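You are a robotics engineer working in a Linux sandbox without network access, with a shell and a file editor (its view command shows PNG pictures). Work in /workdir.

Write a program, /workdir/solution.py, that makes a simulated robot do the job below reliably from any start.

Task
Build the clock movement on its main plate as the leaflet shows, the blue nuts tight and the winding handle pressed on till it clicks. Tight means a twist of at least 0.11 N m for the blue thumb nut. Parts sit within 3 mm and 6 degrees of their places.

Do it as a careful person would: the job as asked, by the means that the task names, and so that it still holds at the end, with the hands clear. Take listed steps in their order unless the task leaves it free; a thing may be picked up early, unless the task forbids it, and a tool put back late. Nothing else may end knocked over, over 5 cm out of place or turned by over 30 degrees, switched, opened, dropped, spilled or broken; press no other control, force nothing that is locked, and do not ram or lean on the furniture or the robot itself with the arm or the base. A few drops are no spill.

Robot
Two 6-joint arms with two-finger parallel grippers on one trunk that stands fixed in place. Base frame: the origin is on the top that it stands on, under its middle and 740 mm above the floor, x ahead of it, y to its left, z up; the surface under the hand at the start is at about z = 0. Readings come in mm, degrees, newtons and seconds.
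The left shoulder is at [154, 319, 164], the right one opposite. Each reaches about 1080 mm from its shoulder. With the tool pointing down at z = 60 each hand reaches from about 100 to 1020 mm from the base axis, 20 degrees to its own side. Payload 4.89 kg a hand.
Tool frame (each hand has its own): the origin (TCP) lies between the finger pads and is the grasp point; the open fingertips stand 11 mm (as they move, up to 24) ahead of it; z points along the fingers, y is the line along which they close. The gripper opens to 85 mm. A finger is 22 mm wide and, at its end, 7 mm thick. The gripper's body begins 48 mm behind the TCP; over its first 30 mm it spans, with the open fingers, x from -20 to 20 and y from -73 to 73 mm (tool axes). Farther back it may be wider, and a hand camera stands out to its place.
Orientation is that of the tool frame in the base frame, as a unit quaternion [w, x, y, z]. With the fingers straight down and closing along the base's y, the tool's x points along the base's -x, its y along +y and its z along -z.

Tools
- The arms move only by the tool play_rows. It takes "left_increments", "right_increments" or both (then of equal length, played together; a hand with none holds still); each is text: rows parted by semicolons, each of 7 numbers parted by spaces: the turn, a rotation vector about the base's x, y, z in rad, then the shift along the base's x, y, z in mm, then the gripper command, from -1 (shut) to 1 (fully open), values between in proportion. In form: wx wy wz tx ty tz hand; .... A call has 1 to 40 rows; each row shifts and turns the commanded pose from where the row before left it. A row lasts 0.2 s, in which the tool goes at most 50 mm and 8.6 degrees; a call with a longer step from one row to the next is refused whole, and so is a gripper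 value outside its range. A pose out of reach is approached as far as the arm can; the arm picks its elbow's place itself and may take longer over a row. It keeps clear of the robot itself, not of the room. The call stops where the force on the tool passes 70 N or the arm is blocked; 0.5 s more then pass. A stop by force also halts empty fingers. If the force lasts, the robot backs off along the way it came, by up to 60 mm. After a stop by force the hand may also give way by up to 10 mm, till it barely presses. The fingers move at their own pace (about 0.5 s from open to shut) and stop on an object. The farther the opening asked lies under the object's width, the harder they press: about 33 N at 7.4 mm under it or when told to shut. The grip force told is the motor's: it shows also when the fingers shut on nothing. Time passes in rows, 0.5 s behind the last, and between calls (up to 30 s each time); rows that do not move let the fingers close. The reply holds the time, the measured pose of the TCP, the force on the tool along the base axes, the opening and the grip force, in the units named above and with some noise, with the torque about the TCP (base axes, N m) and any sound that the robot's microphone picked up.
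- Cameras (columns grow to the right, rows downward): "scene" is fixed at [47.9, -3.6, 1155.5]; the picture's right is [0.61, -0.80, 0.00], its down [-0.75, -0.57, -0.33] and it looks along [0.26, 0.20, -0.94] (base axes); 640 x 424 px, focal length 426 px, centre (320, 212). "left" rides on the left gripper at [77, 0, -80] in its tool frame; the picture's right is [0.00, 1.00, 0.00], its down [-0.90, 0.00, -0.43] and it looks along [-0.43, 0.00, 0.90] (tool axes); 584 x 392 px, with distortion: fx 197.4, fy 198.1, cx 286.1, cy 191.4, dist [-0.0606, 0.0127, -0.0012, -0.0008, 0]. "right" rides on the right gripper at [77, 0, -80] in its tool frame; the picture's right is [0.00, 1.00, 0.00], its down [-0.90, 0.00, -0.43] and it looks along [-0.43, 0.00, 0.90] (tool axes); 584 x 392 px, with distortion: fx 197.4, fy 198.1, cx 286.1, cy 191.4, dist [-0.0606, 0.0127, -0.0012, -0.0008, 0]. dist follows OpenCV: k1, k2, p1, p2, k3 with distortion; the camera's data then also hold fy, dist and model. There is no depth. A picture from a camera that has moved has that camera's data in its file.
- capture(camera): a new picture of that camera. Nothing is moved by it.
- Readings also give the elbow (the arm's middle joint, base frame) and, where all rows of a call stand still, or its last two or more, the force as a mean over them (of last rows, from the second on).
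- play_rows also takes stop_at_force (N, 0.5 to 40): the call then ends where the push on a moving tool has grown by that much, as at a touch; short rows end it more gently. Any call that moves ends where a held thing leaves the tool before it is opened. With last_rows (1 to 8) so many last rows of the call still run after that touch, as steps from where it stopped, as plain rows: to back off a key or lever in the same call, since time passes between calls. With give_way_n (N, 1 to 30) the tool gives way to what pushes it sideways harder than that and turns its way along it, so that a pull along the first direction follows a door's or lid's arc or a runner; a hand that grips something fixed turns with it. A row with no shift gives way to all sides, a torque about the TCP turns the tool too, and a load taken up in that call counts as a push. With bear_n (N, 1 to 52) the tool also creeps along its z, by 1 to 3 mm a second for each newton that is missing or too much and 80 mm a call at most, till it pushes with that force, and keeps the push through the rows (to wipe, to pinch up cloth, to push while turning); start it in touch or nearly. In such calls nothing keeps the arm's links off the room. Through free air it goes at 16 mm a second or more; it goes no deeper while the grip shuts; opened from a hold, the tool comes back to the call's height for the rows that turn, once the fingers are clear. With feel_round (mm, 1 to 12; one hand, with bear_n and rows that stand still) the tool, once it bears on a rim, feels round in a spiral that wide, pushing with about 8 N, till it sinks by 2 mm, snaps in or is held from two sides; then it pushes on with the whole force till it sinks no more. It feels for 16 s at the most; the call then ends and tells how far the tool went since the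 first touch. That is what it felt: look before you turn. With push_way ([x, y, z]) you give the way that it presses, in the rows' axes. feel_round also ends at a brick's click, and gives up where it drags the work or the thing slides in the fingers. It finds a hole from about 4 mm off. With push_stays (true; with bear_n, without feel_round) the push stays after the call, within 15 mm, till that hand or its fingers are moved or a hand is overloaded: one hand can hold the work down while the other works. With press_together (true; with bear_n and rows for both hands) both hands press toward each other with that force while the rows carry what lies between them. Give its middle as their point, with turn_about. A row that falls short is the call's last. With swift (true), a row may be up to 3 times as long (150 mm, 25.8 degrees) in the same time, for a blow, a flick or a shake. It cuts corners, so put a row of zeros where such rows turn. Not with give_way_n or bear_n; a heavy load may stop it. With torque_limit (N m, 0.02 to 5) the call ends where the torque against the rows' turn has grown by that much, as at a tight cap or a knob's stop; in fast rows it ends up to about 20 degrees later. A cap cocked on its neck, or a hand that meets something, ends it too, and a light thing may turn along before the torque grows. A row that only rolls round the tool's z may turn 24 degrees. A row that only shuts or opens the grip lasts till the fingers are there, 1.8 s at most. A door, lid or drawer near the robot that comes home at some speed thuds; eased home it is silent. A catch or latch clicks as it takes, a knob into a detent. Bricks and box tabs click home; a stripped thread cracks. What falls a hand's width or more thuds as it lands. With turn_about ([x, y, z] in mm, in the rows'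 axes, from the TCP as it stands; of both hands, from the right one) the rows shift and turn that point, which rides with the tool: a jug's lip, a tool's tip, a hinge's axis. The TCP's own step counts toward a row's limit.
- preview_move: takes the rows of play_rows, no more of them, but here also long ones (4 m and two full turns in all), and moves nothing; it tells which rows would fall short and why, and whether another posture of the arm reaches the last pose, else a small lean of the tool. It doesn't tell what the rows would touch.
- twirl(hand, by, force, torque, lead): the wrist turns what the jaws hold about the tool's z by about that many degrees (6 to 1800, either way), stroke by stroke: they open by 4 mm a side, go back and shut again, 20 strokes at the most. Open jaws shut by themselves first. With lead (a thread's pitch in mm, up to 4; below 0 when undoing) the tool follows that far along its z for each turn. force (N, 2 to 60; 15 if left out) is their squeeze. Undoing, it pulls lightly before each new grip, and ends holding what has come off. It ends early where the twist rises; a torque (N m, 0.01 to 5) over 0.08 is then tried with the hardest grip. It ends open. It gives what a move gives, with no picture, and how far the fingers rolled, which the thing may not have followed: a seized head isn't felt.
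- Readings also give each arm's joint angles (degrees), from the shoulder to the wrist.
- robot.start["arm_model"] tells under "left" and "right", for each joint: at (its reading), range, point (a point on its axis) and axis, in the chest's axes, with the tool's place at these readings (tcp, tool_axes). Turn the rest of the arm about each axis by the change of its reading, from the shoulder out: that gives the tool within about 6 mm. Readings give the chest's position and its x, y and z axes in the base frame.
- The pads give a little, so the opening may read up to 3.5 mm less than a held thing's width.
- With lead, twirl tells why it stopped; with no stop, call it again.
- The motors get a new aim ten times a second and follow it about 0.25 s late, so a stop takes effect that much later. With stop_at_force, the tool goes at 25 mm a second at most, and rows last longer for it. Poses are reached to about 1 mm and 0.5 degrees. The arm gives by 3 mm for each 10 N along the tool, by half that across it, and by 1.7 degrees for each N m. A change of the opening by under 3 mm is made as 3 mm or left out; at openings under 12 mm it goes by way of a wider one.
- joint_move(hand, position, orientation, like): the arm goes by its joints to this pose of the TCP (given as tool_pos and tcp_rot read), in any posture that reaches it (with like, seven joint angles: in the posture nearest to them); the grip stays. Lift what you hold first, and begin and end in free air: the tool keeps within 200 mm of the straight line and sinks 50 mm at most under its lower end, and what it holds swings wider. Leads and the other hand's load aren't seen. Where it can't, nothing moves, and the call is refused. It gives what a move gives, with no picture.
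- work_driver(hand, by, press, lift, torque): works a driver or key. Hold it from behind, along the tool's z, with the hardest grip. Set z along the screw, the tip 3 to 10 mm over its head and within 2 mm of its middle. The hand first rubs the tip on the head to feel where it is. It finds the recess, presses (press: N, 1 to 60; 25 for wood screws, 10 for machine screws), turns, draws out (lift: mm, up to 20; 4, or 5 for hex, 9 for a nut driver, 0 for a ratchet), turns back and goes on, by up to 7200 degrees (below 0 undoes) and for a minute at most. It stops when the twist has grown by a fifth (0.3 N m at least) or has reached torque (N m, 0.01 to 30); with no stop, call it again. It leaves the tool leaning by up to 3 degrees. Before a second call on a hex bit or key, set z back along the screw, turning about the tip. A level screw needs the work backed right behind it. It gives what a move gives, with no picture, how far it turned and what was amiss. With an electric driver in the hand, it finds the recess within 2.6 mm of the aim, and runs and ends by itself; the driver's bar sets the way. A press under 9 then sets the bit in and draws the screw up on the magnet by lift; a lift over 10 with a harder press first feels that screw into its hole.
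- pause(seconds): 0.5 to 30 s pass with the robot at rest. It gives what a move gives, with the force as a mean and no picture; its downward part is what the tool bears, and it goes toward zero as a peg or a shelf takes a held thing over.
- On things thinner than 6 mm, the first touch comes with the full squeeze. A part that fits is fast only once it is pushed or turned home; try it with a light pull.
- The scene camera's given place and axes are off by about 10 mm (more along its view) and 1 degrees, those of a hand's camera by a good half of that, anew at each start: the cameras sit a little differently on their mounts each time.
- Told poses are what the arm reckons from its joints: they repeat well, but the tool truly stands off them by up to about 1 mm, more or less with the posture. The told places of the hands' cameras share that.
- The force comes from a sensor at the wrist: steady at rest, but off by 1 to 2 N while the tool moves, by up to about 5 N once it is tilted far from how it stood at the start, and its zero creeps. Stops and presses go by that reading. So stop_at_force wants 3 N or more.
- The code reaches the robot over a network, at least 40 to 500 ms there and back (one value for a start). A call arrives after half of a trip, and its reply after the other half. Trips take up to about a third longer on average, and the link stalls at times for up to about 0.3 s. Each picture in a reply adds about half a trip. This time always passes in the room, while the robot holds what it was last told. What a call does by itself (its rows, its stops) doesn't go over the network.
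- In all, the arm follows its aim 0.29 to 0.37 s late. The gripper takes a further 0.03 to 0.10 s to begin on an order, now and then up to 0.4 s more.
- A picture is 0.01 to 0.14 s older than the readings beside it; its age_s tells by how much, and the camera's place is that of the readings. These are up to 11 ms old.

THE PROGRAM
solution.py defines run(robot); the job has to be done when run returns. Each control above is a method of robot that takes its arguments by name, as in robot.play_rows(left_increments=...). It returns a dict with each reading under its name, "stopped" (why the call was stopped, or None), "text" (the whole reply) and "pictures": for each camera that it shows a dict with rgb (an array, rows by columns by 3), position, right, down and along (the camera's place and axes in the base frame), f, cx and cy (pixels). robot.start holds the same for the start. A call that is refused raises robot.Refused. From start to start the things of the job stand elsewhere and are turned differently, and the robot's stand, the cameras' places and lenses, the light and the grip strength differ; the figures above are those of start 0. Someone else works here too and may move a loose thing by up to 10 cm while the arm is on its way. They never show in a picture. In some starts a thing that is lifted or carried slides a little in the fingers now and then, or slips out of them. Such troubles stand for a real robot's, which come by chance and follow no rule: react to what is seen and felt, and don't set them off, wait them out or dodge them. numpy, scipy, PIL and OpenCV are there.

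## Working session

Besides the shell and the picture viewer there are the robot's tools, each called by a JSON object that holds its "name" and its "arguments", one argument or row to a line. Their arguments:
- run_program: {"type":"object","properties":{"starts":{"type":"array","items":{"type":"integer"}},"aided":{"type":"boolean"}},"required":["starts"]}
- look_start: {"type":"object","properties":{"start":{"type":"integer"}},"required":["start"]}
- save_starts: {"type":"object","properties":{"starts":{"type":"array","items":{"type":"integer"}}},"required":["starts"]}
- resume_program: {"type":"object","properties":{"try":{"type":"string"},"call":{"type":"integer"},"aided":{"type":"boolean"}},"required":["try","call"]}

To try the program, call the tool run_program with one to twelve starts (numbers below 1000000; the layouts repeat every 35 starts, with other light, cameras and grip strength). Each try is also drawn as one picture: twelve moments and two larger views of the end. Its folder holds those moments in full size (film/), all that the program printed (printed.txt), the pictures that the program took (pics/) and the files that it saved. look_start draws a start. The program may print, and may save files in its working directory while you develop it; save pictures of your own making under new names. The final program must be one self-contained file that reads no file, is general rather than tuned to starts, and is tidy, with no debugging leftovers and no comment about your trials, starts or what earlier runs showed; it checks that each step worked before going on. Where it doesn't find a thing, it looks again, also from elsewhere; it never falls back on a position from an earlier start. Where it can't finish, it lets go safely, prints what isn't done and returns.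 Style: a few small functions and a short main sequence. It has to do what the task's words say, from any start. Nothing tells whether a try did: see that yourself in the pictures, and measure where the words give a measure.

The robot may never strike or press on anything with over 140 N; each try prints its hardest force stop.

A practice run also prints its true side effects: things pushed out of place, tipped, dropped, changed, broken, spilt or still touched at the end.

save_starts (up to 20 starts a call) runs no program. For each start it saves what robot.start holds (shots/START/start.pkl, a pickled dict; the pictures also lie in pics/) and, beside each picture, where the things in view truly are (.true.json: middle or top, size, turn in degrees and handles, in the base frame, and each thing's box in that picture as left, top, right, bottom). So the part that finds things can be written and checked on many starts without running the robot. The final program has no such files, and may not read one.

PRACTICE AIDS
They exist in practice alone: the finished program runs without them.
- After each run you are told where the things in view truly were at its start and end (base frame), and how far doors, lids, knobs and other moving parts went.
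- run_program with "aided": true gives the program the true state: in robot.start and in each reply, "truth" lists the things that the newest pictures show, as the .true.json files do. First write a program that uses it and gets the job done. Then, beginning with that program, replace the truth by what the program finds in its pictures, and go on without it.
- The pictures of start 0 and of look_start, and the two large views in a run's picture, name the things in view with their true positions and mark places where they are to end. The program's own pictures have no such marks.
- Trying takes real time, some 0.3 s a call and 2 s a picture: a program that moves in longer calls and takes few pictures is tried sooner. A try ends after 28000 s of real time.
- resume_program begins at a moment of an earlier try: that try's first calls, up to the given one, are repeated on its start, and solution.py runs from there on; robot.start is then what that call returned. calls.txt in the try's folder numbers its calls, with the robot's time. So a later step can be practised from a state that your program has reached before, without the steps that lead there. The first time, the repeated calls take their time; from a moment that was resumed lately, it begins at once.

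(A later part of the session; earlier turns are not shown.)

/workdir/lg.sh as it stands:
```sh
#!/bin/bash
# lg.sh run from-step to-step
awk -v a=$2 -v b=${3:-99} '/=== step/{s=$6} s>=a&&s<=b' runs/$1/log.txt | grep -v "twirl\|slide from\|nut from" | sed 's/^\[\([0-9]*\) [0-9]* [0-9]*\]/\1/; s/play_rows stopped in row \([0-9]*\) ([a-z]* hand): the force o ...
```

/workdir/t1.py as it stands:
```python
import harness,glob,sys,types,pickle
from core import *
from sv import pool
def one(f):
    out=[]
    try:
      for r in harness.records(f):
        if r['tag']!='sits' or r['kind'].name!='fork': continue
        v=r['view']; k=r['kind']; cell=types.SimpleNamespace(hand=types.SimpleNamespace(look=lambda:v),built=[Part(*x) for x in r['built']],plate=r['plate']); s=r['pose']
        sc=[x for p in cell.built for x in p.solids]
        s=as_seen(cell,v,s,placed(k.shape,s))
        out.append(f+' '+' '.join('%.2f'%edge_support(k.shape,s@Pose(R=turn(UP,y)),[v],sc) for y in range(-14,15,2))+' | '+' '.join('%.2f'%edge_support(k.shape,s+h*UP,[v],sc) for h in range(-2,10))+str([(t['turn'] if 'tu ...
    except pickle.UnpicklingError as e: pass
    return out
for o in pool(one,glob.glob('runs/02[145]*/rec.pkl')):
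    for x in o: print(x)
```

{"name": "run_program", "arguments": {
  "starts": [30,10,18,21,29,33,31],
  "aided": true
}}

```text
start 30: the simulator could not run this start; take another

start 10: the program ran to its end; ended at 2471 s after 1077 calls; force stops 0; side effects: none; picture: runs/031_start10/film.png
truly, at the start (base frame, mm): mainspring barrel middle [110.0, 114.0, 21.0], turned -6.0 degrees; centre wheel middle [183.0, 198.0, 21.0], turned -65.0 degrees; third wheel middle [182.0, 397.0, 16.0], turned -74.0 degrees; fourth wheel middle [406.0, 408.0, 21.0], turned -21.0 degrees; escape wheel middle [463.0, 196.0, 15.0], turned 169.0 degrees; pallet fork middle [328.0, 352.0, 29.0], turned -163.0 degrees; balance wheel middle [355.0, 221.0, 29.0], turned 15.0 degrees; ratchet wheel middle [530.0, 324.0, 6.0], turned 17.0 degrees; barrel bridge middle [334.0, -222.0, 20.0], turned -114.0 degrees; train bridge middle [173.0, -175.0, 20.0], turned -114.0 degrees; brass pillar middle [415.0, 109.0, 30.0], turned 45.0 degrees; brass pillar middle [320.0, 174.0, 28.0], turned -30.0 degrees; brass pillar middle [389.0, 150.0, 12.0], turned 50.0 degrees; brass pillar middle [372.0, 28.0, 22.0], turned 19.0 degrees; blue thumb nut middle [172.0, -3.0, 7.0], turned 95.0 degrees; blue thumb nut middle [177.0, 67.0, 7.0], turned 176.0 degrees
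truly, at the end (base frame, mm): mainspring barrel middle [284.0, 128.0, 49.0], turned -19.0 degrees; centre wheel middle [304.0, 100.0, 49.0], turned -25.0 degrees; third wheel middle [286.0, 74.0, 49.0], turned 130.0 degrees; fourth wheel middle [310.0, 60.0, 49.0], turned -80.0 degrees; pallet fork middle [291.0, 20.0, 49.0], turned 35.0 degrees; balance wheel middle [273.0, 7.0, 49.0], turned 31.0 degrees; ratchet wheel middle [284.0, 128.0, 80.0], turned 2.0 degrees; barrel bridge middle [296.0, 129.0, 72.0], turned -90.0 degrees; train bridge middle [280.0, 31.0, 72.0], turned -90.0 degrees; brass pillar middle [247.0, 80.0, 48.0], turned 51.0 degrees; brass pillar middle [342.0, 106.0, 48.0], turned -75.0 degrees; brass pillar middle [251.0, 156.0, 48.0], turned -25.0 degrees; blue thumb nut middle [342.0, 106.0, 81.0], turned 143.0 degrees; blue thumb nut middle [251.0, 156.0, 81.0], turned 40.0 degrees; blue thumb nut middle [247.0, 80.0, 81.0], turned 27.0 degrees; blue thumb nut middle [302.0, -17.0, 81.0], turned -109.0 degrees
Trying again: the way was cut short: stopped in row 6 (left hand): the held thing left the tool; the commanded pose is now the measured one.
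Trying again: the way was cut short: stopped in row 8 (left hand): the held thing left the tool; the commanded pose is now the measured one.
Trying again: the lift was cut short: stopped in row 4 (left hand): the held thing left the tool; the commanded pose is now the measured one.
rss 866 cpu 452 built 19 calls 1077 sim 2471 real 4215

start 18: the program ran to its end; ended at 2180 s after 919 calls; force stops 0; side effects: none; picture: runs/031_start18/film.png
truly, at the start (base frame, mm): mainspring barrel middle [262.0, 403.0, 28.0], turned 167.0 degrees; centre wheel middle [264.0, 292.0, 29.0], turned 77.0 degrees; third wheel middle [136.0, 159.0, 21.0], turned 97.0 degrees; fourth wheel middle [355.0, 358.0, 29.0], turned -94.0 degrees; escape wheel middle [418.0, 407.0, 21.0], turned -143.0 degrees; pallet fork middle [413.0, 343.0, 29.0], turned -29.0 degrees; balance wheel middle [509.0, 375.0, 21.0], turned -111.0 degrees; barrel bridge middle [381.0, -201.0, 20.0], turned -90.0 degrees; train bridge middle [215.0, -222.0, 20.0], turned -90.0 degrees; brass pillar middle [255.0, 174.0, 28.0], turned -113.0 degrees; brass pillar middle [362.0, 146.0, 28.0], turned 164.0 degrees; brass pillar middle [436.0, -35.0, 30.0], turned 23.0 degrees; brass pillar middle [350.0, 192.0, 22.0], turned -6.0 degrees; blue thumb nut middle [525.0, 446.0, 7.0], turned -2.0 degrees; blue thumb nut middle [486.0, 159.0, 15.0], turned 97.0 degrees; blue thumb nut middle [448.0, 144.0, 15.0], turned -139.0 degrees
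truly, at the end (base frame, mm): mainspring barrel middle [284.0, 128.0, 49.0], turned 174.0 degrees; centre wheel middle [304.0, 100.0, 49.0], turned 109.0 degrees; third wheel middle [286.0, 74.0, 49.0], turned 37.0 degrees; fourth wheel middle [310.0, 60.0, 49.0], turned -36.0 degrees; escape wheel middle [314.0, 36.0, 49.0], turned 97.0 degrees; pallet fork middle [291.0, 19.0, 49.0], turned 36.0 degrees; balance wheel middle [272.0, 6.0, 49.0], turned -111.0 degrees; ratchet wheel middle [284.0, 128.0, 80.0], turned -53.0 degrees; barrel bridge middle [297.0, 129.0, 72.0], turned -90.0 degrees; train bridge middle [280.0, 31.0, 72.0], turned -90.0 degrees; brass pillar middle [342.0, 106.0, 48.0], turned -53.0 degrees; brass pillar middle [251.0, 156.0, 48.0], turned 104.0 degrees; brass pillar middle [247.0, 80.0, 48.0], turned -5.0 degrees; blue thumb nut middle [247.0, 80.0, 81.0], turned -104.0 degrees; blue thumb nut middle [342.0, 106.0, 81.0], turned 117.0 degrees; blue thumb nut middle [251.0, 156.0, 81.0], turned -170.0 degrees
rss 556 cpu 399 built 19 calls 919 sim 2180 real 3880

start 21: the simulator could not run this start; take another

start 29: the simulator could not run this start; take another

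start 33: the simulator could not run this start; take another

start 31: the program ran to its end; ended at 2647 s after 1134 calls; force stops 0; side effects: none; picture: runs/031_start31/film.png
truly, at the start (base frame, mm): mainspring barrel middle [502.0, 371.0, 28.0], turned 124.0 degrees; centre wheel middle [108.0, 195.0, 21.0], turned 60.0 degrees; third wheel middle [346.0, 193.0, 21.0], turned -41.0 degrees; fourth wheel middle [437.0, 262.0, 29.0], turned -28.0 degrees; escape wheel middle [282.0, 180.0, 27.0], turned 11.0 degrees; pallet fork middle [496.0, 258.0, 21.0], turned 2.0 degrees; balance wheel middle [148.0, 284.0, 21.0], turned 119.0 degrees; ratchet wheel middle [286.0, 272.0, 14.0], turned -151.0 degrees; barrel bridge middle [424.0, -148.0, 20.0], turned -88.0 degrees; train bridge middle [259.0, -176.0, 20.0], turned -88.0 degrees; brass pillar middle [172.0, 212.0, 22.0], turned 165.0 degrees; brass pillar middle [373.0, 121.0, 22.0], turned 57.0 degrees; brass pillar middle [464.0, 71.0, 30.0], turned 150.0 degrees; brass pillar middle [170.0, 66.0, 22.0], turned 167.0 degrees; blue thumb nut middle [162.0, -29.0, 7.0], turned -146.0 degrees; blue thumb nut middle [184.0, 137.0, 7.0], turned 69.0 degrees
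truly, at the end (base frame, mm): mainspring barrel middle [284.0, 128.0, 49.0], turned 81.0 degrees; centre wheel middle [304.0, 100.0, 49.0], turned 79.0 degrees; third wheel middle [286.0, 74.0, 49.0], turned -100.0 degrees; fourth wheel middle [310.0, 60.0, 49.0], turned 52.0 degrees; escape wheel middle [315.0, 36.0, 49.0], turned 26.0 degrees; pallet fork middle [292.0, 20.0, 49.0], turned 35.0 degrees; balance wheel middle [273.0, 7.0, 49.0], turned 59.0 degrees; ratchet wheel middle [284.0, 128.0, 80.0], turned -145.0 degrees; barrel bridge middle [296.0, 129.0, 72.0], turned -90.0 degrees; train bridge middle [280.0, 31.0, 72.0], turned -90.0 degrees; brass pillar middle [342.0, 106.0, 48.0], turned -142.0 degrees; brass pillar middle [247.0, 80.0, 48.0], turned 27.0 degrees; brass pillar middle [302.0, -17.0, 48.0], turned 135.0 degrees; blue thumb nut middle [247.0, 80.0, 81.0], turned -94.0 degrees; blue thumb nut middle [251.0, 156.0, 81.0], turned 87.0 degrees; blue thumb nut middle [302.0, -17.0, 81.0], turned -12.0 degrees
Trying again: the pillar does not show on its seat.
Trying again: the pillar has turned in the fingers.
Trying again: the way was cut short: stopped in row 8 (left hand): the held thing left the tool; the commanded pose is now the measured one.
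Trying again: the nut is no longer where it was.
Trying again: the nut is no longer where it was.
Trying again: the nut is no longer where it was.
Trying again: the nut is no longer where it was.
rss 722 cpu 508 built 19 calls 1134 sim 2647 real 4256
```

```bash
cd /workdir; ls -d runs/031*; free -m; uptime; ps aux --sort=-%cpu | head -5 | cut -c1-150; python3 an.py 031 | cut -c1-200; for n in 30 21 29 33; do tail -2 runs/031_start$n/log.txt 2>/dev/null | cut -c1-200; done
```

```text
runs/031_start10
runs/031_start18
runs/031_start21
runs/031_start29
runs/031_start30
runs/031_start31
runs/031_start33
               total        used        free      shared  buff/cache   available
Mem:            3984         289        3766          13         106        3695
Swap:              0           0           0
 01:12:51 up 11:35,  0 users,  load average: 0.00, 0.00, 0.49
USER       PID %CPU %MEM    VSZ   RSS TTY      STAT START   TIME COMMAND
root        51  3.2  0.0      0     0 ?        S    Dec29  22:19 [kswapd0]
root         1  0.4  0.3  66216 13936 ?        S<Ll Dec29   2:54 /process_api --firecracker-init --addr 0.0.0.0:2024 --max-ws-buffer-size 32768 --bloc
root       356  0.1  0.0      0     0 ?        I<   Dec29   1:21 [kworker/1:1H-kblockd]
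## 031_start10
193 2 third | hold [0.4 0.9 1. ] [-0. 8. -0.] w 11.6 su 0.58 true[-0.4 0.8 1.2] t4 <right relay t0 [92.7 234.4 0. ] c3.3 w11.7/21.7 s26/30
258 3 fourth | * row 6 (left hand): the held thing left the tool; the comman [416.6 315.2 86.5] F [-0.3 0.7 -0.3] w 0.0
258 3 fourth | PRINT Trying again: the way was cut short: stopped in row 6 (left hand): the held thing left the tool; the commanded pose is now the measured one.
333 4 escape | hold [0. -0.2 0. ] [0. -0. -0.] w 11.6 su 0.48 true[0.8 -0.3 -0.7] t4 <left relay t0 [432.1 -116.2 0. ] c5.1 w11.7/21.7 s33/30
411 5 fork | sits True 0.47 true[-1.7 0.5 0. ] t0
511 8 pillar | hold [-1.8 0.3 1.5] [-0. -0. 0.] w 12.5 su 0.54 true[-2.3 1.4 2.5] t0 <left seat c1.1 w11.7/21.7 s0/0
579 10 pillar | hold [-3.5 -0.1 6.3] [-0. 8. 0.] w 11.6 su 0.56 true[-3.6 6.1 2.6] t0 <left relay t0 [432.1 -116.2 0. ] c4.5 w11.7/21.7 s44/30
605 10 pillar | hold [-1.5 0.1 3. ] [-0. -0. -0.] w 12.5 su 0.63 true[-2.1 1.8 3.3] t0 <left seat c0.9 w11.7/21.7 s0/0
781 15 nut | hold [-1.9 0.1 1.5] [-0. 0. 0.] w 17.2 su 0.65 <left seat c1.5 w17.5/27.5 s0/0
890 18 handle | * row 8 (left hand): the held thing left the tool; the comman [442. 209.4 55.3] F [-0.5 1.7 -2.6] w 0.0
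890 18 handle | PRINT Trying again: the way was cut short: stopped in row 8 (left hand): the held thing left the tool; the commanded pose is now the measured one.
986 18 handle | hold [1.8 -0.3 0. ] [0. 0. -0.] w 38.0 su 0.52 <left relay t0 [366.3 -209.3 8. ] c8.9 w39.0/49.0 s52/50
1017 18 handle | * row 4 (left hand): the held thing left the tool; the comman [369.2 -209.2 73.1] F [-0.1 2.1 -2.4] w 0.0
1017 18 handle | PRINT Trying again: the lift was cut short: stopped in row 4 (left hand): the held thing left the tool; the commanded pose is now the measured one.
## 031_start18
608 13 nut | took nut [447.6 143.4 14.5] t0 su0.87 true[38.4 15.6 0.5] t0 w 17.7
## 031_start21
346 5 fork | sits False 0.50 true[1. 0.1 0. ] t0
346 5 fork | PRINT Trying again: the fork does not show on its seat.
366 5 fork | PRINT Trying again: the fork is not where it was thought to be.
## 031_start29
231 2 third | hold [1.5 0.2 0. ] [-0. 0. -0.] w 11.5 su 0.53 true[-0.5 0.1 -0.8] t6 <left relay t0 [103.8 -141. 0. ] c4.8 w11.7/21.7 s17/50
## 031_start30
127 0 barrel | * row 5 (right hand): the held thing left the tool; the comma [230.7 237.4 100.1] F [0.2 0.5 -0.9] w 0.0
127 0 barrel | PRINT Trying again: the way was cut short: stopped in row 5 (right hand): the held thing left the tool; the commanded pose is now the measured one.
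295 4 escape | PRINT Trying again: the escape is not where it was thought to be.
321 4 escape | hold [-1.7 -0. -0. ] [0. -0. 0.] w 11.5 su 0.74 true[-0.3 0.1 2. ] t2 <right relay t0 [248.6 255.7 8. ] c6.0 w11.7/21.7 s32/40
355 4 escape | hold [1. -0.3 0. ] [0. -0. -0.] w 11.5 su 0.47 true[1. 1. -0.3] t4 <right relay t0 [392.7 66.8 8. ] c4.1 w11.7/21.7 s5/0
428 5 fork | * row 4 (left hand): the held thing left the tool; the comman [460.5 358.8 90.9] F [-0.1 0.2 0.9] w 0.0
428 5 fork | PRINT Trying again: the way was cut short: stopped in row 4 (left hand): the held thing left the tool; the commanded pose is now the measured one.
478 5 fork | sits False 0.40 true[-0.6 0.5 0. ] t0
478 5 fork | PRINT Trying again: the fork does not show on its seat.
727 10 pillar | slid to -1.8 over seat [252.7 -18.5 83.5]
## 031_start31
433 8 pillar | hold [-1.6 -0.2 3. ] [0. -0. 0.] w 12.5 su 0.59 true[-1.1 -0.4 2.8] t0 <right seat c0.9 w11.7/21.7 s0/0
440 8 pillar | slid to -3.5 over seat [342.2 104.4 83.9]
444 8 pillar | sits False 0.23 true[0.1 0.8 0. ] t0
444 8 pillar | PRINT Trying again: the pillar does not show on its seat.
486 8 pillar | took pillar [342.1 105.2 38.5] t0 su0.48 true[-0.1 0.8 9.5] t0 w 11.5
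490 8 pillar | hold [-3.4 0.4 -0.2] [-0. -8. -0.] w 11.5 su 0.53 true[-2. -2. 9.7] t0 <right seat c1.8 w11.7/21.7 s0/0
493 8 pillar | hold [-0.5 -0.3 -0. ] [0. 0. 0.] w 11.5 su 0.53 true[-1.6 -1. 10.1] t8 <right seat c1.8 w11.7/21.7 s0/0
498 8 pillar | PRINT Trying again: the pillar has turned in the fingers.
529 8 pillar | hold [-1.5 0.2 3. ] [-0. 0. 0.] w 11.5 su 0.67 true[-1.9 1.6 3.1] t1 <left seat c1.1 w11.7/21.7 s0/0
536 8 pillar | slid to -2.3 over seat [342.6 105.1 84.7]
661 12 train bridge | * row 8 (left hand): the held thing left the tool; the comman [271.2 0.5 117.4] F [-0.7 0.6 0.4] w 0.0
661 12 train bridge | PRINT Trying again: the way was cut short: stopped in row 8 (left hand): the held thing left the tool; the commanded pose is now the measured one.
864 16 nut | PRINT Trying again: the nut is no longer where it was.
880 16 nut | PRINT Trying again: the nut is no longer where it was.
896 16 nut | PRINT Trying again: the nut is no longer where it was.
912 16 nut | PRINT Trying again: the nut is no longer where it was.
925 16 nut | PRINT shove nut [88.8 -18.3 6.8] t0 su0.58
1074 18 handle | hold [0.5 0.2 0.2] [0. 8. -0.1] w 38.1 su 0.60 <right relay t0 [449.2 -122.7 8. ] c8.0 w39.0/49.0 s51/50
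## 031_start33
144 1 centre | PRINT Trying again: the centre is not where it was thought to be.
180 1 centre | hold [0.6 -0.2 0. ] [0. 0. 0.] w 9.9 su 0.54 true[-0.8 0.9 -0.1] t76 <right relay t76 [112.6 177.9 19.3] c16.1 w11.6/21.6 s14/44
388 5 fork | sits False 0.44 true[0.2 -0.1 -0. ] t0
388 5 fork | PRINT Trying again: the fork does not show on its seat.
516 5 fork | PRINT Trying again: the fork is not where it was thought to be.
639 5 fork | PRINT Trying again: the fork is not where it was thought to be.
[767 1311 1337]  sits True 0.64 true[ 0.8  0.7 -0. ] t1
[767 1311 1337] === step 12 train bridge
[569 1128 1091]  stock 3 [] miss ['fork']
[625 1219 1142]    refused left [ 230.7 -369.8  164.8] s0 left hand would fall short: row 3, 4, 5, 6, 7, 8, 9, 10, 11, 12, 13, 14, 15, 16, 17, 18, 19 (row 3: the arm would meet the robot's body; short
[680 1313 1264] === step 14 nut
[689 1344 3236]  stock 3 ['nut [175.3  63.1   7.1] t0 su0.81 '] miss []
[725 1273 1193]    refused left [ 266.2 -422.   139.9] s0 left hand would fall short: row 4, 5, 6, 7, 8, 9, 10, 11, 12, 13, 14, 15, 16, 17, 18, 19, 20, 21, 22, 23, 24 (row 4: the arm would meet the ro
[758 1353 3276]  stock 28 ['train bridge [ 282.1 -300.    19.4] t0 su0.67 true[-0.1  1.   0.6] t0', 'barrel bridge [ 447.6 -275.1   19.9] t0 su0.62 true[-0.6  1.1  0.1] t0', 'ratchet [525.5 249.3   5.
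```

```bash
cd /workdir && export OMP_NUM_THREADS=1 OPENBLAS_NUM_THREADS=1; sed -i "s#runs/02\[145\]\*/rec.pkl#runs/0[23][18]*/rec.pkl#; s#str(\[(t\['turn'\] if 'turn' in t else t) for#str([t['yaw'] for#; s#except pickle.UnpicklingError as e#except Exception as e#" t1.py && python3 t1.py | sed 's#runs/##; s#/rec.pkl##; s/ 0\./ /g'; W=150 ./lg.sh 031_start21 5 5 | grep -v refused | head -24; W=150 ./lg.sh 031_start33 5 5 | grep -v refused | head -30
```

```text
021_start14 36 35 32 31 35 42 47 46 42 38 35 33 31 30 31 | 43 47 46 40 34 28 26 29 29 30 29 25[35.0]
028_start17 44 45 42 40 42 46 53 56 52 49 46 42 43 42 43 | 49 55 56 51 44 40 39 43 46 46 39 33[35.0]
031_start31 44 45 45 43 45 51 53 58 63 54 46 43 42 43 44 | 52 58 58 54 46 39 36 37 38 40 38 34[35.0]
031_start10 33 34 35 34 33 36 42 51 51 43 36 35 35 35 34 | 46 51 51 44 35 32 28 28 30 32 30 26[35.0]
028_start25 34 36 35 35 40 41 45 49 47 43 40 38 38 41 41 | 43 49 49 44 38 33 33 36 38 39 36 32[35.0]
031_start30 38 45 50 48 42 38 38 37 38 35 31 30 31 32 33 | 36 37 37 35 33 31 31 30 27 25 22 23[26.0]
031_start30 41 39 37 37 37 38 44 47 44 40 39 37 39 42 41 | 44 48 47 42 34 30 29 32 33 35 32 30[34.0]
031_start18 48 49 51 51 52 54 56 63 65 59 53 53 51 48 49 | 55 62 63 58 51 49 49 48 47 46 45 43[36.0]
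028_start9 45 43 42 43 45 51 59 55 46 45 44 41 41 41 41 | 45 52 55 52 48 41 39 40 38 38 39 37[34.0]
021_start23 41 38 39 39 44 49 50 46 41 41 42 41 38 37 37 | 43 46 46 45 42 38 38 39 40 41 43 41[35.0]
028_start34 41 39 40 40 43 48 50 45 41 43 44 41 41 41 38 | 38 43 45 39 34 33 33 36 40 43 41 34[35.0]
021_start3 39 38 38 41 43 43 45 46 44 45 44 41 36 36 36 | 41 45 46 37 34 34 31 34 36 39 38 34[37.0]
028_start19 40 39 37 40 44 51 53 49 44 42 41 40 40 40 41 | 44 49 49 45 39 34 32 33 35 36 33 28[34.0]
031_start33 44 47 45 45 41 38 40 45 52 60 61 49 44 43 41 | 36 39 45 44 38 31 27 29 33 34 33 32[39.0]
031_start21 49 51 51 49 47 44 44 47 56 66 67 58 53 50 46 | 42 41 47 53 49 41 35 31 33 40 43 40[40.0]
031_start29 41 39 38 40 41 42 50 52 45 42 41 38 39 40 39 | 43 49 52 48 42 38 36 39 42 43 40 36[35.0]
028_start13 46 44 43 43 43 48 55 59 53 48 46 43 40 40 41 | 51 57 59 53 46 42 39 41 44 46 45 42[35.0]
309 === step 5 fork
323 stock 3 ['fork [136.2 229. 20.7] t0 su0.61 true[0.8 0.2 0.3] t0']
325 plan right seat c4.1 w11.7/21.7 s0/0 tip [0. 0. 34.4]
335 took fork [136.2 229. 20.7] t0 su0.61 true[0.8 0.2 0.3] t0 w 11.5
339 hold [-1.2 -0.8 -0. ] [0. -0. -0.1] w 11.5 su 0.51 true[0.4 -1.2 0.9] t0
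342 slid to -1.2 over seat [293.6 -78.1 86.3]
346 sits False 0.50 true[1. 0.1 0. ] t0
346 PRINT Trying again: the fork does not show on its seat.
357 stock 3 ['fork [291.2 -80.3 48.5] t0 su0.63 true[0.6 0.1 0.5] t0']
366 stock 3 [] miss ['fork']
366 PRINT Trying again: the fork is not where it was thought to be.
377 stock 3 [] miss ['fork']
389 stock 4 [] miss ['fork']
485 stock 28 ['train bridge [232.6 -286. 19.6] t0 su0.67 true[0.4 -0. 0.4] t0', 'barrel bridge [399.3 -277. 20.5] t0 su0.68 true[0.7 -0. -0.5] t0', 'r
498 stock 3 [] miss ['fork']
507 stock 3 [] miss ['fork']
516 stock 3 [] miss ['fork']
525 stock 3 [] miss ['fork']
534 stock 3 [] miss ['fork']
543 stock 3 [] miss ['fork']
556 stock 3 [] miss ['fork']
569 stock 3 [] miss ['fork']
353 === step 5 fork
362 stock 3 ['fork [226.2 208.9 28.7] t0 su0.61 true[-0.1 1.3 0.3] t0']
364 plan right seat c4.1 w11.7/21.7 s0/0 tip [0. 0. 34.4]
374 took fork [226.2 208.9 28.7] t0 su0.61 true[-0.1 1.3 0.3] t0 w 12.2
378 hold [-0.3 -0.8 -0. ] [0. -0. -0.2] w 11.8 su 0.47 true[-0.4 1.1 -0.1] t1
384 * touch r22 [295.1 -78.1 86.1] F [-0.8 0.3 -1.2] w 11.8
384 slid to -0.1 over seat [295.1 -78.1 86.1]
388 sits False 0.44 true[0.2 -0.1 -0. ] t0
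388 PRINT Trying again: the fork does not show on its seat.
399 stock 3 [] miss ['fork']
411 stock 4 [] miss ['fork']
507 stock 28 ['train bridge [282. -300.3 19.6] t0 su0.68 true[-0. 1.3 0.4] t0', 'barrel bridge [447.6 -275.2 20.4] t0 su0.64 true[-0.6 1.2 -0.4] t0', 
516 stock 3 [] miss ['fork']
516 PRINT Trying again: the fork is not where it was thought to be.
527 stock 3 [] miss ['fork']
539 stock 4 [] miss ['fork']
630 stock 28 ['train bridge [282. -300.1 19.5] t0 su0.67 true[0. 1.1 0.5] t0', 'barrel bridge [447.5 -275.2 20.2] t0 su0.62 true[-0.5 1.2 -0.2] t0', '
639 stock 3 [] miss ['fork']
639 PRINT Trying again: the fork is not where it was thought to be.
650 stock 3 [] miss ['fork']
662 stock 4 [] miss ['fork']
758 stock 28 ['train bridge [282.1 -300. 19.4] t0 su0.67 true[-0.1 1. 0.6] t0', 'barrel bridge [447.6 -275.1 19.9] t0 su0.62 true[-0.6 1.1 0.1] t0', '
```

```bash
cd /workdir; wc -l src/*; cat dev.json; cat solution.py
```

```text
   90 src/10_base.py
  130 src/20_solids.py
   72 src/30_kit.py
  258 src/35_vision.py
  321 src/37_search.py
  185 src/40_arm.py
  143 src/50_cell.py
  108 src/55_survey.py
  288 src/60_plan.py
  283 src/70_build.py
   11 src/90_main.py
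 1889 total
{}
import sys; sys.path.insert(0,'/workdir')
def run(robot):
    import harness; harness.main(robot)
```

```bash
cd /workdir; cat src/10_base* src/20_solids* src/30_kit*
```

```text
import collections
import contextlib
import functools
import heapq
import itertools

import cv2
import numpy as np
from scipy import ndimage
from scipy.spatial.transform import Rotation

AHEAD, ASIDE, UP = np.eye(3)
DOWN = np.diag([-1.0, 1.0, -1.0])


class Trouble(Exception):
    """A step did not work out."""


def unit(v):
    v = np.asarray(v, float)
    return v / np.maximum(np.linalg.norm(v, axis=-1, keepdims=True), 1e-9)


def turn(axis, degrees):
    return cv2.Rodrigues(unit(axis) * np.radians(degrees))[0]


def heading(degrees):
    return np.array([np.cos(np.radians(degrees)), np.sin(np.radians(degrees)), 0.0])


def angle(a, b):
    return np.degrees(np.arccos(np.clip(unit(a) @ unit(b), -1, 1)))


def swing(a, b):
    """The shortest turn that takes direction a to direction b."""
    axis = np.cross(a, b)
    return turn(axis if np.linalg.norm(axis) > 1e-9 else (1, 0, 0), angle(a, b))


def frame(z, x):
    """Axes with the given z, and their x as near to the given one as may be."""
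    z = unit(z)
    x = unit(x - z * (z @ x))
    return np.array([x, np.cross(z, x), z]).T


class Pose:
    """A place p and axes R; pose(points) maps points out of its frame."""

    def __init__(self, p=(0, 0, 0), R=np.eye(3)):
        self.p, self.R = np.array(p, float), np.array(R, float)

    def __call__(self, points):
        return np.asarray(points, float) @ self.R.T + self.p

    def __matmul__(self, other):
        return Pose(self(other.p), self.R @ other.R)

    def __add__(self, shift):
        return Pose(self.p + shift, self.R)

    def inverse(self):
        return Pose(-self.p @ self.R, self.R.T)

    def local(self, points):
        return (np.asarray(points, float) - self.p) @ self.R

    def nudged(self, step):
        """Shifted by step[:3] and turned about its own origin by the rotation vector step[3:]."""
        return Pose(self.p + step[:3], cv2.Rodrigues(np.array(step[3:], float))[0] @ self.R)

    def step_to(self, other):
        return np.r_[other.p - self.p, Rotation.from_matrix(other.R @ self.R.T).as_rotvec()]

    @property
    def axis(self):
        return self.R[:, 2]

    @property
    def tilt(self):
        return angle(self.axis, UP)


@functools.cache
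def downward(yaw, lean=0):
    """Tool axes with the fingers down, leaning about the line along which they close."""
    return turn(UP, yaw) @ turn(ASIDE, lean) @ DOWN
# ---------------------------------------------------------------- solid shapes


class Solid:
    """A box, or an upright cylinder with an optional bore; half holds its half sizes."""

    def __init__(self, pose, half, colour, is_round=False, bore=0.0):
        self.pose, self.half, self.colour = pose, np.array(half, float), colour
        self.is_round, self.bore = is_round, bore

    def moved(self, pose):
        return Solid(pose @ self.pose, self.half, self.colour, self.is_round, self.bore)

    def bounds(self):
        reach = np.abs(self.pose.R) @ self.half
        return np.r_[self.pose.p - reach, self.pose.p + reach]

    def distance(self, points):
        x, y, z = np.abs(self.pose.local(points).T)
        a, b, c = self.half
        x, y, z = (np.hypot(x, y) - a, -a, z - c) if self.is_round else (x - a, y - b, z - c)
        outside = np.sqrt(np.maximum(x, 0) ** 2 + np.maximum(y, 0) ** 2 + np.maximum(z, 0) ** 2)
        return (outside + np.minimum(np.maximum(np.maximum(x, y), z), 0)).T

    def entry(self, eye, rays, grow=0.0):
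        """How many ray lengths from the eye each ray enters the solid; inf where it misses."""
        o, d, half = self.pose.local(eye), np.ascontiguousarray((rays @ self.pose.R).T) + 1e-9, self.half + grow
        near, far = 0.0, np.inf
        for k in (2,) if self.is_round else range(3):
            middle, chord = -o[k] / d[k], np.abs(half[k] / d[k])
            near, far = np.maximum(near, middle - chord), np.minimum(far, middle + chord)
        if self.is_round:
            square = d[0] ** 2 + d[1] ** 2
            middle = -(d[0] * o[0] + d[1] * o[1]) / square
            miss = o[:2] @ o[:2] - middle ** 2 * square
            chord = np.sqrt(np.maximum(half[0] ** 2 - miss, 0) / square)
            near, far = np.maximum(near, middle - chord), np.minimum(far, middle + chord)
            if self.bore:
                chord = np.sqrt(np.maximum((self.bore - grow) ** 2 - miss, 0) / square)
                near = np.where(np.abs(near - middle) < chord, middle + chord, near)
        return np.where((near < far) & (near > 0), near, np.inf).T

    def outline(self, eye, spacing):
        """Points on the edges, and on the flanks as seen from the eye, with their tangents."""
        points, tangents = [], []
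        if self.is_round:
            for radius, end in itertools.product({self.half[0], self.bore} - {0}, (-1, 1)):
                a = np.linspace(0, 2 * np.pi, max(12, int(6.3 * radius / spacing)), endpoint=False)
                points.append(np.c_[radius * np.cos(a), radius * np.sin(a), 0 * a + end * self.half[2]])
                tangents.append(np.c_[-np.sin(a), np.cos(a), 0 * a])
            x, y, _ = self.pose.local(eye)
            spread = np.degrees(np.arccos(min(1, self.half[0] / max(np.hypot(x, y), 1e-6))))
            lines = [(self.half[0] * heading(np.degrees(np.arctan2(y, x)) + s * spread), 2) for s in (-1, 1)]
        else:
            lines = [(self.half * np.roll([0, a, b], k), k) for k in range(3) for a in (-1, 1) for b in (-1, 1)]
        for middle, k in lines:
            count = int(2 * self.half[k] / spacing)
            along = ((np.arange(count) + 0.5) / max(count, 1) * 2 - 1) * self.half[k]
            points.append(middle + np.outer(along, np.eye(3)[k]))
            tangents.append(np.tile(np.eye(3)[k], (count, 1)))
        return self.pose(np.vstack(points)), np.vstack(tangents) @ self.pose.R.T

    def skin(self, spacing):
        """Points all over the surface."""
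        counts = [int(np.ceil(2 * h / spacing)) + 1 for h in self.half]
        grid = np.stack(np.meshgrid(*[np.linspace(-1, 1, n) for n in counts]), -1).reshape(-1, 3)
        grid = grid[np.abs(grid).max(1) == 1]
        if self.is_round:
            grid[:, :2] = unit(grid[:, :2]) * np.abs(grid[:, :2]).max(1, keepdims=True)
        return self.pose(grid * self.half)


def drum(diameter, bottom, top, colour=None, bore=0.0, at=(0, 0)):
    half = (diameter / 2, diameter / 2, (top - bottom) / 2)
    return Solid(Pose((*at, (top + bottom) / 2)), half, colour, True, bore / 2)


def block(x, y, z, colour=None):
    spans = np.sort([x, y, z], axis=1)
    return Solid(Pose(spans.mean(1)), (spans[:, 1] - spans[:, 0]) / 2, colour)


def bar(a, b, width, depth, colour=None, normal=UP):
    a, b = np.array(a, float), np.array(b, float)
    axes = np.c_[unit(b - a), np.cross(normal, unit(b - a)), normal]
    return Solid(Pose((a + b) / 2, axes), (np.linalg.norm(b - a) / 2, width / 2, depth / 2), colour)


def placed(solids, pose):
    return [solid.moved(pose) for solid in solids]


def distance(solids, points):
    return np.min([solid.distance(points) for solid in solids], axis=0)


def nearby(solids, points, reach):
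    """The solids that may be within reach of one of the points."""
    bounds = np.reshape([solid.bounds for solid in solids], (-1, 6))
    close = (bounds[:, :3] < points.max(0) + reach) & (bounds[:, 3:] > points.min(0) - reach)
    return list(itertools.compress(solids, close.all(1)))


def gap(points, solids, most=15.0):
    """The least distance from the points to the solids, up to most."""
    return min([most] + [solid.distance(points).min() for solid in nearby(solids, points, most)])


def skin(solids, spacing):
    return np.vstack([solid.skin(spacing) for solid in solids])


def fingertip(opening):
    """How far the fingertips stand ahead of the TCP."""
    return np.sqrt(57.15 ** 2 - (opening / 2 - 5) ** 2) - 32.5


def gripper(opening):
    """The hand in its tool frame, pads first."""
    tip, pad = fingertip(opening), opening / 2
    across = np.array([1.0, 0, 0])
    solids = [block((-half, half), (s * (pad + inner), s * (pad + outer)), (tip - 37 - back, tip - back))
              for half, inner, outer, back in ((11, 0, 7, 0), (10, 6, 14, 5)) for s in (-1, 1)]
    for s in (-1, 1):
        solids += [block((-15, 15), (s * pad, s * (pad + 33)), (tip - 57, tip - 40)),
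                   bar((0, s * (pad + 26), tip - 45), (0, s * (62 + pad / 5), -70 - pad * 0.6), 16, 36, normal=across),
                   bar((0, s * (pad + 8), tip - 42), (0, s * 13, -80), 14, 40, normal=across)]
    return solids + [block((-20, 20), (-42, 42), (-103, -48)), drum(77, -150, -101),
                     block((-58, -30), (-18, 18), (-126, -85)), block((40, 100), (-17, 17), (-122, -82))]
# ---------------------------------------------------------------- the kit, in mm

BRASS, COPPER, STEEL, BLUE, WOOD, MAT = range(6)
MIRROR, NOTHING = -1, -2  # polished shafts look like steel, or like what is round them

# Places on the main plate: x to the right and y away, as in the leaflet's view from above.
ARBORS = {"barrel": (-58.0, -8.0), "centre": (-29.8, 11.8), "third": (-4.1, -6.2), "fourth": (9.9, 18.1),
          "escape": (34.3, 22.4), "fork": (47.5, 3.6), "balance": (63.6, -19.3)}
STUDS = [(-86.0, -41.0), (-36.0, 50.0), (-10.0, -45.0), (87.0, 10.0)]
BOARD_TOP, PLATE_TOP, COLLAR_TOP, ARBOR_TOP, STUD_TOP, BARREL_ARBOR_TOP = 8.0, 26.0, 27.0, 76.0, 84.0, 91.0
PLATE = ([block((-112, 112), (-71, 71), (0, 6), STEEL),
          block((-98, 98), (-51, 51), (23, PLATE_TOP), STEEL), block((-88, 88), (-61, 61), (23, PLATE_TOP), STEEL)]
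         + [drum(20, 23, PLATE_TOP, STEEL, at=(x, y)) for x in (-88, 88) for y in (-51, 51)]
         + [block((x - 9, x + 9), (y * 61.5, y * 67), (6, 28), STEEL) for x in (-62, 62) for y in (-1, 1)]
         + [drum(7.4, 6, 7.3, BLUE, at=(x, y)) for x in (-104, 104) for y in (-64, 64)]
         + [drum(8.2, PLATE_TOP, COLLAR_TOP, BRASS, at=at) for at in ARBORS.values()]
         + [drum(3.5, COLLAR_TOP, BARREL_ARBOR_TOP if name == "barrel" else ARBOR_TOP, STEEL, at=at)
            for name, at in ARBORS.items()]
         + [drum(4.8, PLATE_TOP, STUD_TOP, STEEL, at=at) for at in STUDS])


def hub(bottom, top=42, colour=BRASS, diameter=11.7):
    return drum(diameter, bottom, top, colour, bore=3.8)


def wheel(colour, outside, inside, level):
    return [hub(level + 2.4), drum(outside, level, level + 2.4, colour, bore=inside), drum(11.6, 0, level, MIRROR)]


def ring(x):
    return Solid(Pose((x, 0, 26.4), turn((1, 0, 0), 90)), (8.7, 8.7, 1.5), BRASS, True, 3.3)


def bridge(holes):
    ends = [np.array([*hole, 2.0]) for hole in holes]
    return ([drum(18, 0, 4, BRASS, 5.3, hole) if hole in STUDS else drum(15, 0, 4, BRASS, 4.2, hole) for hole in holes]
            + [bar(a + 4 * unit(b - a), b - 4 * unit(b - a), 10, 4, BRASS) for a, b in zip(ends, ends[1:])])


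HOLES = {"barrel bridge": [STUDS[0], ARBORS["barrel"], ARBORS["centre"], STUDS[1]],
         "train bridge": [STUDS[2], *list(ARBORS.values())[2:], STUDS[3]]}
SHAPES = {
    "barrel": [hub(17.7, colour=MIRROR), drum(50.3, 4, 17.7, BRASS), drum(57, 1, 4, BRASS)],
    "centre": wheel(BRASS, 50, 42, 20.4),
    "third": wheel(COPPER, 44.5, 35.5, 24),
    "fourth": wheel(STEEL, 37, 29.2, 27.7),
    "escape": wheel(BLUE, 25.5, 15.5, 30.6),
    "fork": [hub(33.4), drum(8.8, 0, 31.2, MIRROR), bar((0, 0, 32.3), (-18.5, 0, 32.3), 3.3, 2.2, STEEL)]
            + [bar((-17, y / 4, 32.3), (-21, y, 32.3), 1.7, 2.2, STEEL) for y in (-2.6, 2.6)]
            + [bar((2, 0, 32.3), (8, y, 32.3), 3.5, 2.2, STEEL) for y in (-15.6, 15.6)]
            + [block((9, 11.7), (y - 1.2, y + 1.2), (31.2, 33.4), COPPER) for y in (-13, 13)],
    "balance": [hub(38), drum(40, 35.2, 38, COPPER, bore=34.5), drum(8.8, 0, 35.2, MIRROR),
                drum(30, 38, 38.4, STEEL, bore=13)],
    "pillar": [drum(11.7, 0, 44, BRASS, bore=4.8)],
    "nut": [drum(17.5, 4.3, 13, BLUE, bore=4.6), drum(12, 0, 4.3, BLUE)],
    "ratchet": [hub(3, 11, STEEL, 12.7), drum(28.7, 0, 3, STEEL, bore=3.8)],
    "handle": [drum(10.3, 0, 15.7, BRASS), block((-7, 7), (-1.5, 1.5), (15.7, 22), BRASS), ring(-10.8), ring(10.8)],
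    **{name: bridge(holes) for name, holes in HOLES.items()}}


def seat_at(place, height, yaw=0):
    return Pose((*place, height), turn(UP, yaw))


# The leaflet's steps: each part, its seat on the plate, and the height at which it meets its pin.
STEPS = ([("barrel", seat_at(ARBORS["barrel"], 28), BARREL_ARBOR_TOP)]
         + [(name, seat_at(ARBORS[name], 28, 125 if name == "fork" else 0), ARBOR_TOP) for name in list(ARBORS)[1:]]
         + [("pillar", seat_at(stud, PLATE_TOP), STUD_TOP) for stud in STUDS]
         + [("barrel bridge", seat_at((0, 0), 70), BARREL_ARBOR_TOP), ("train bridge", seat_at((0, 0), 70), STUD_TOP)]
         + [("nut", seat_at(stud, 74), STUD_TOP) for stud in STUDS]
         + [("ratchet", seat_at(ARBORS["barrel"], 74), BARREL_ARBOR_TOP),
            ("handle", seat_at(ARBORS["barrel"], 85), BARREL_ARBOR_TOP)])
```

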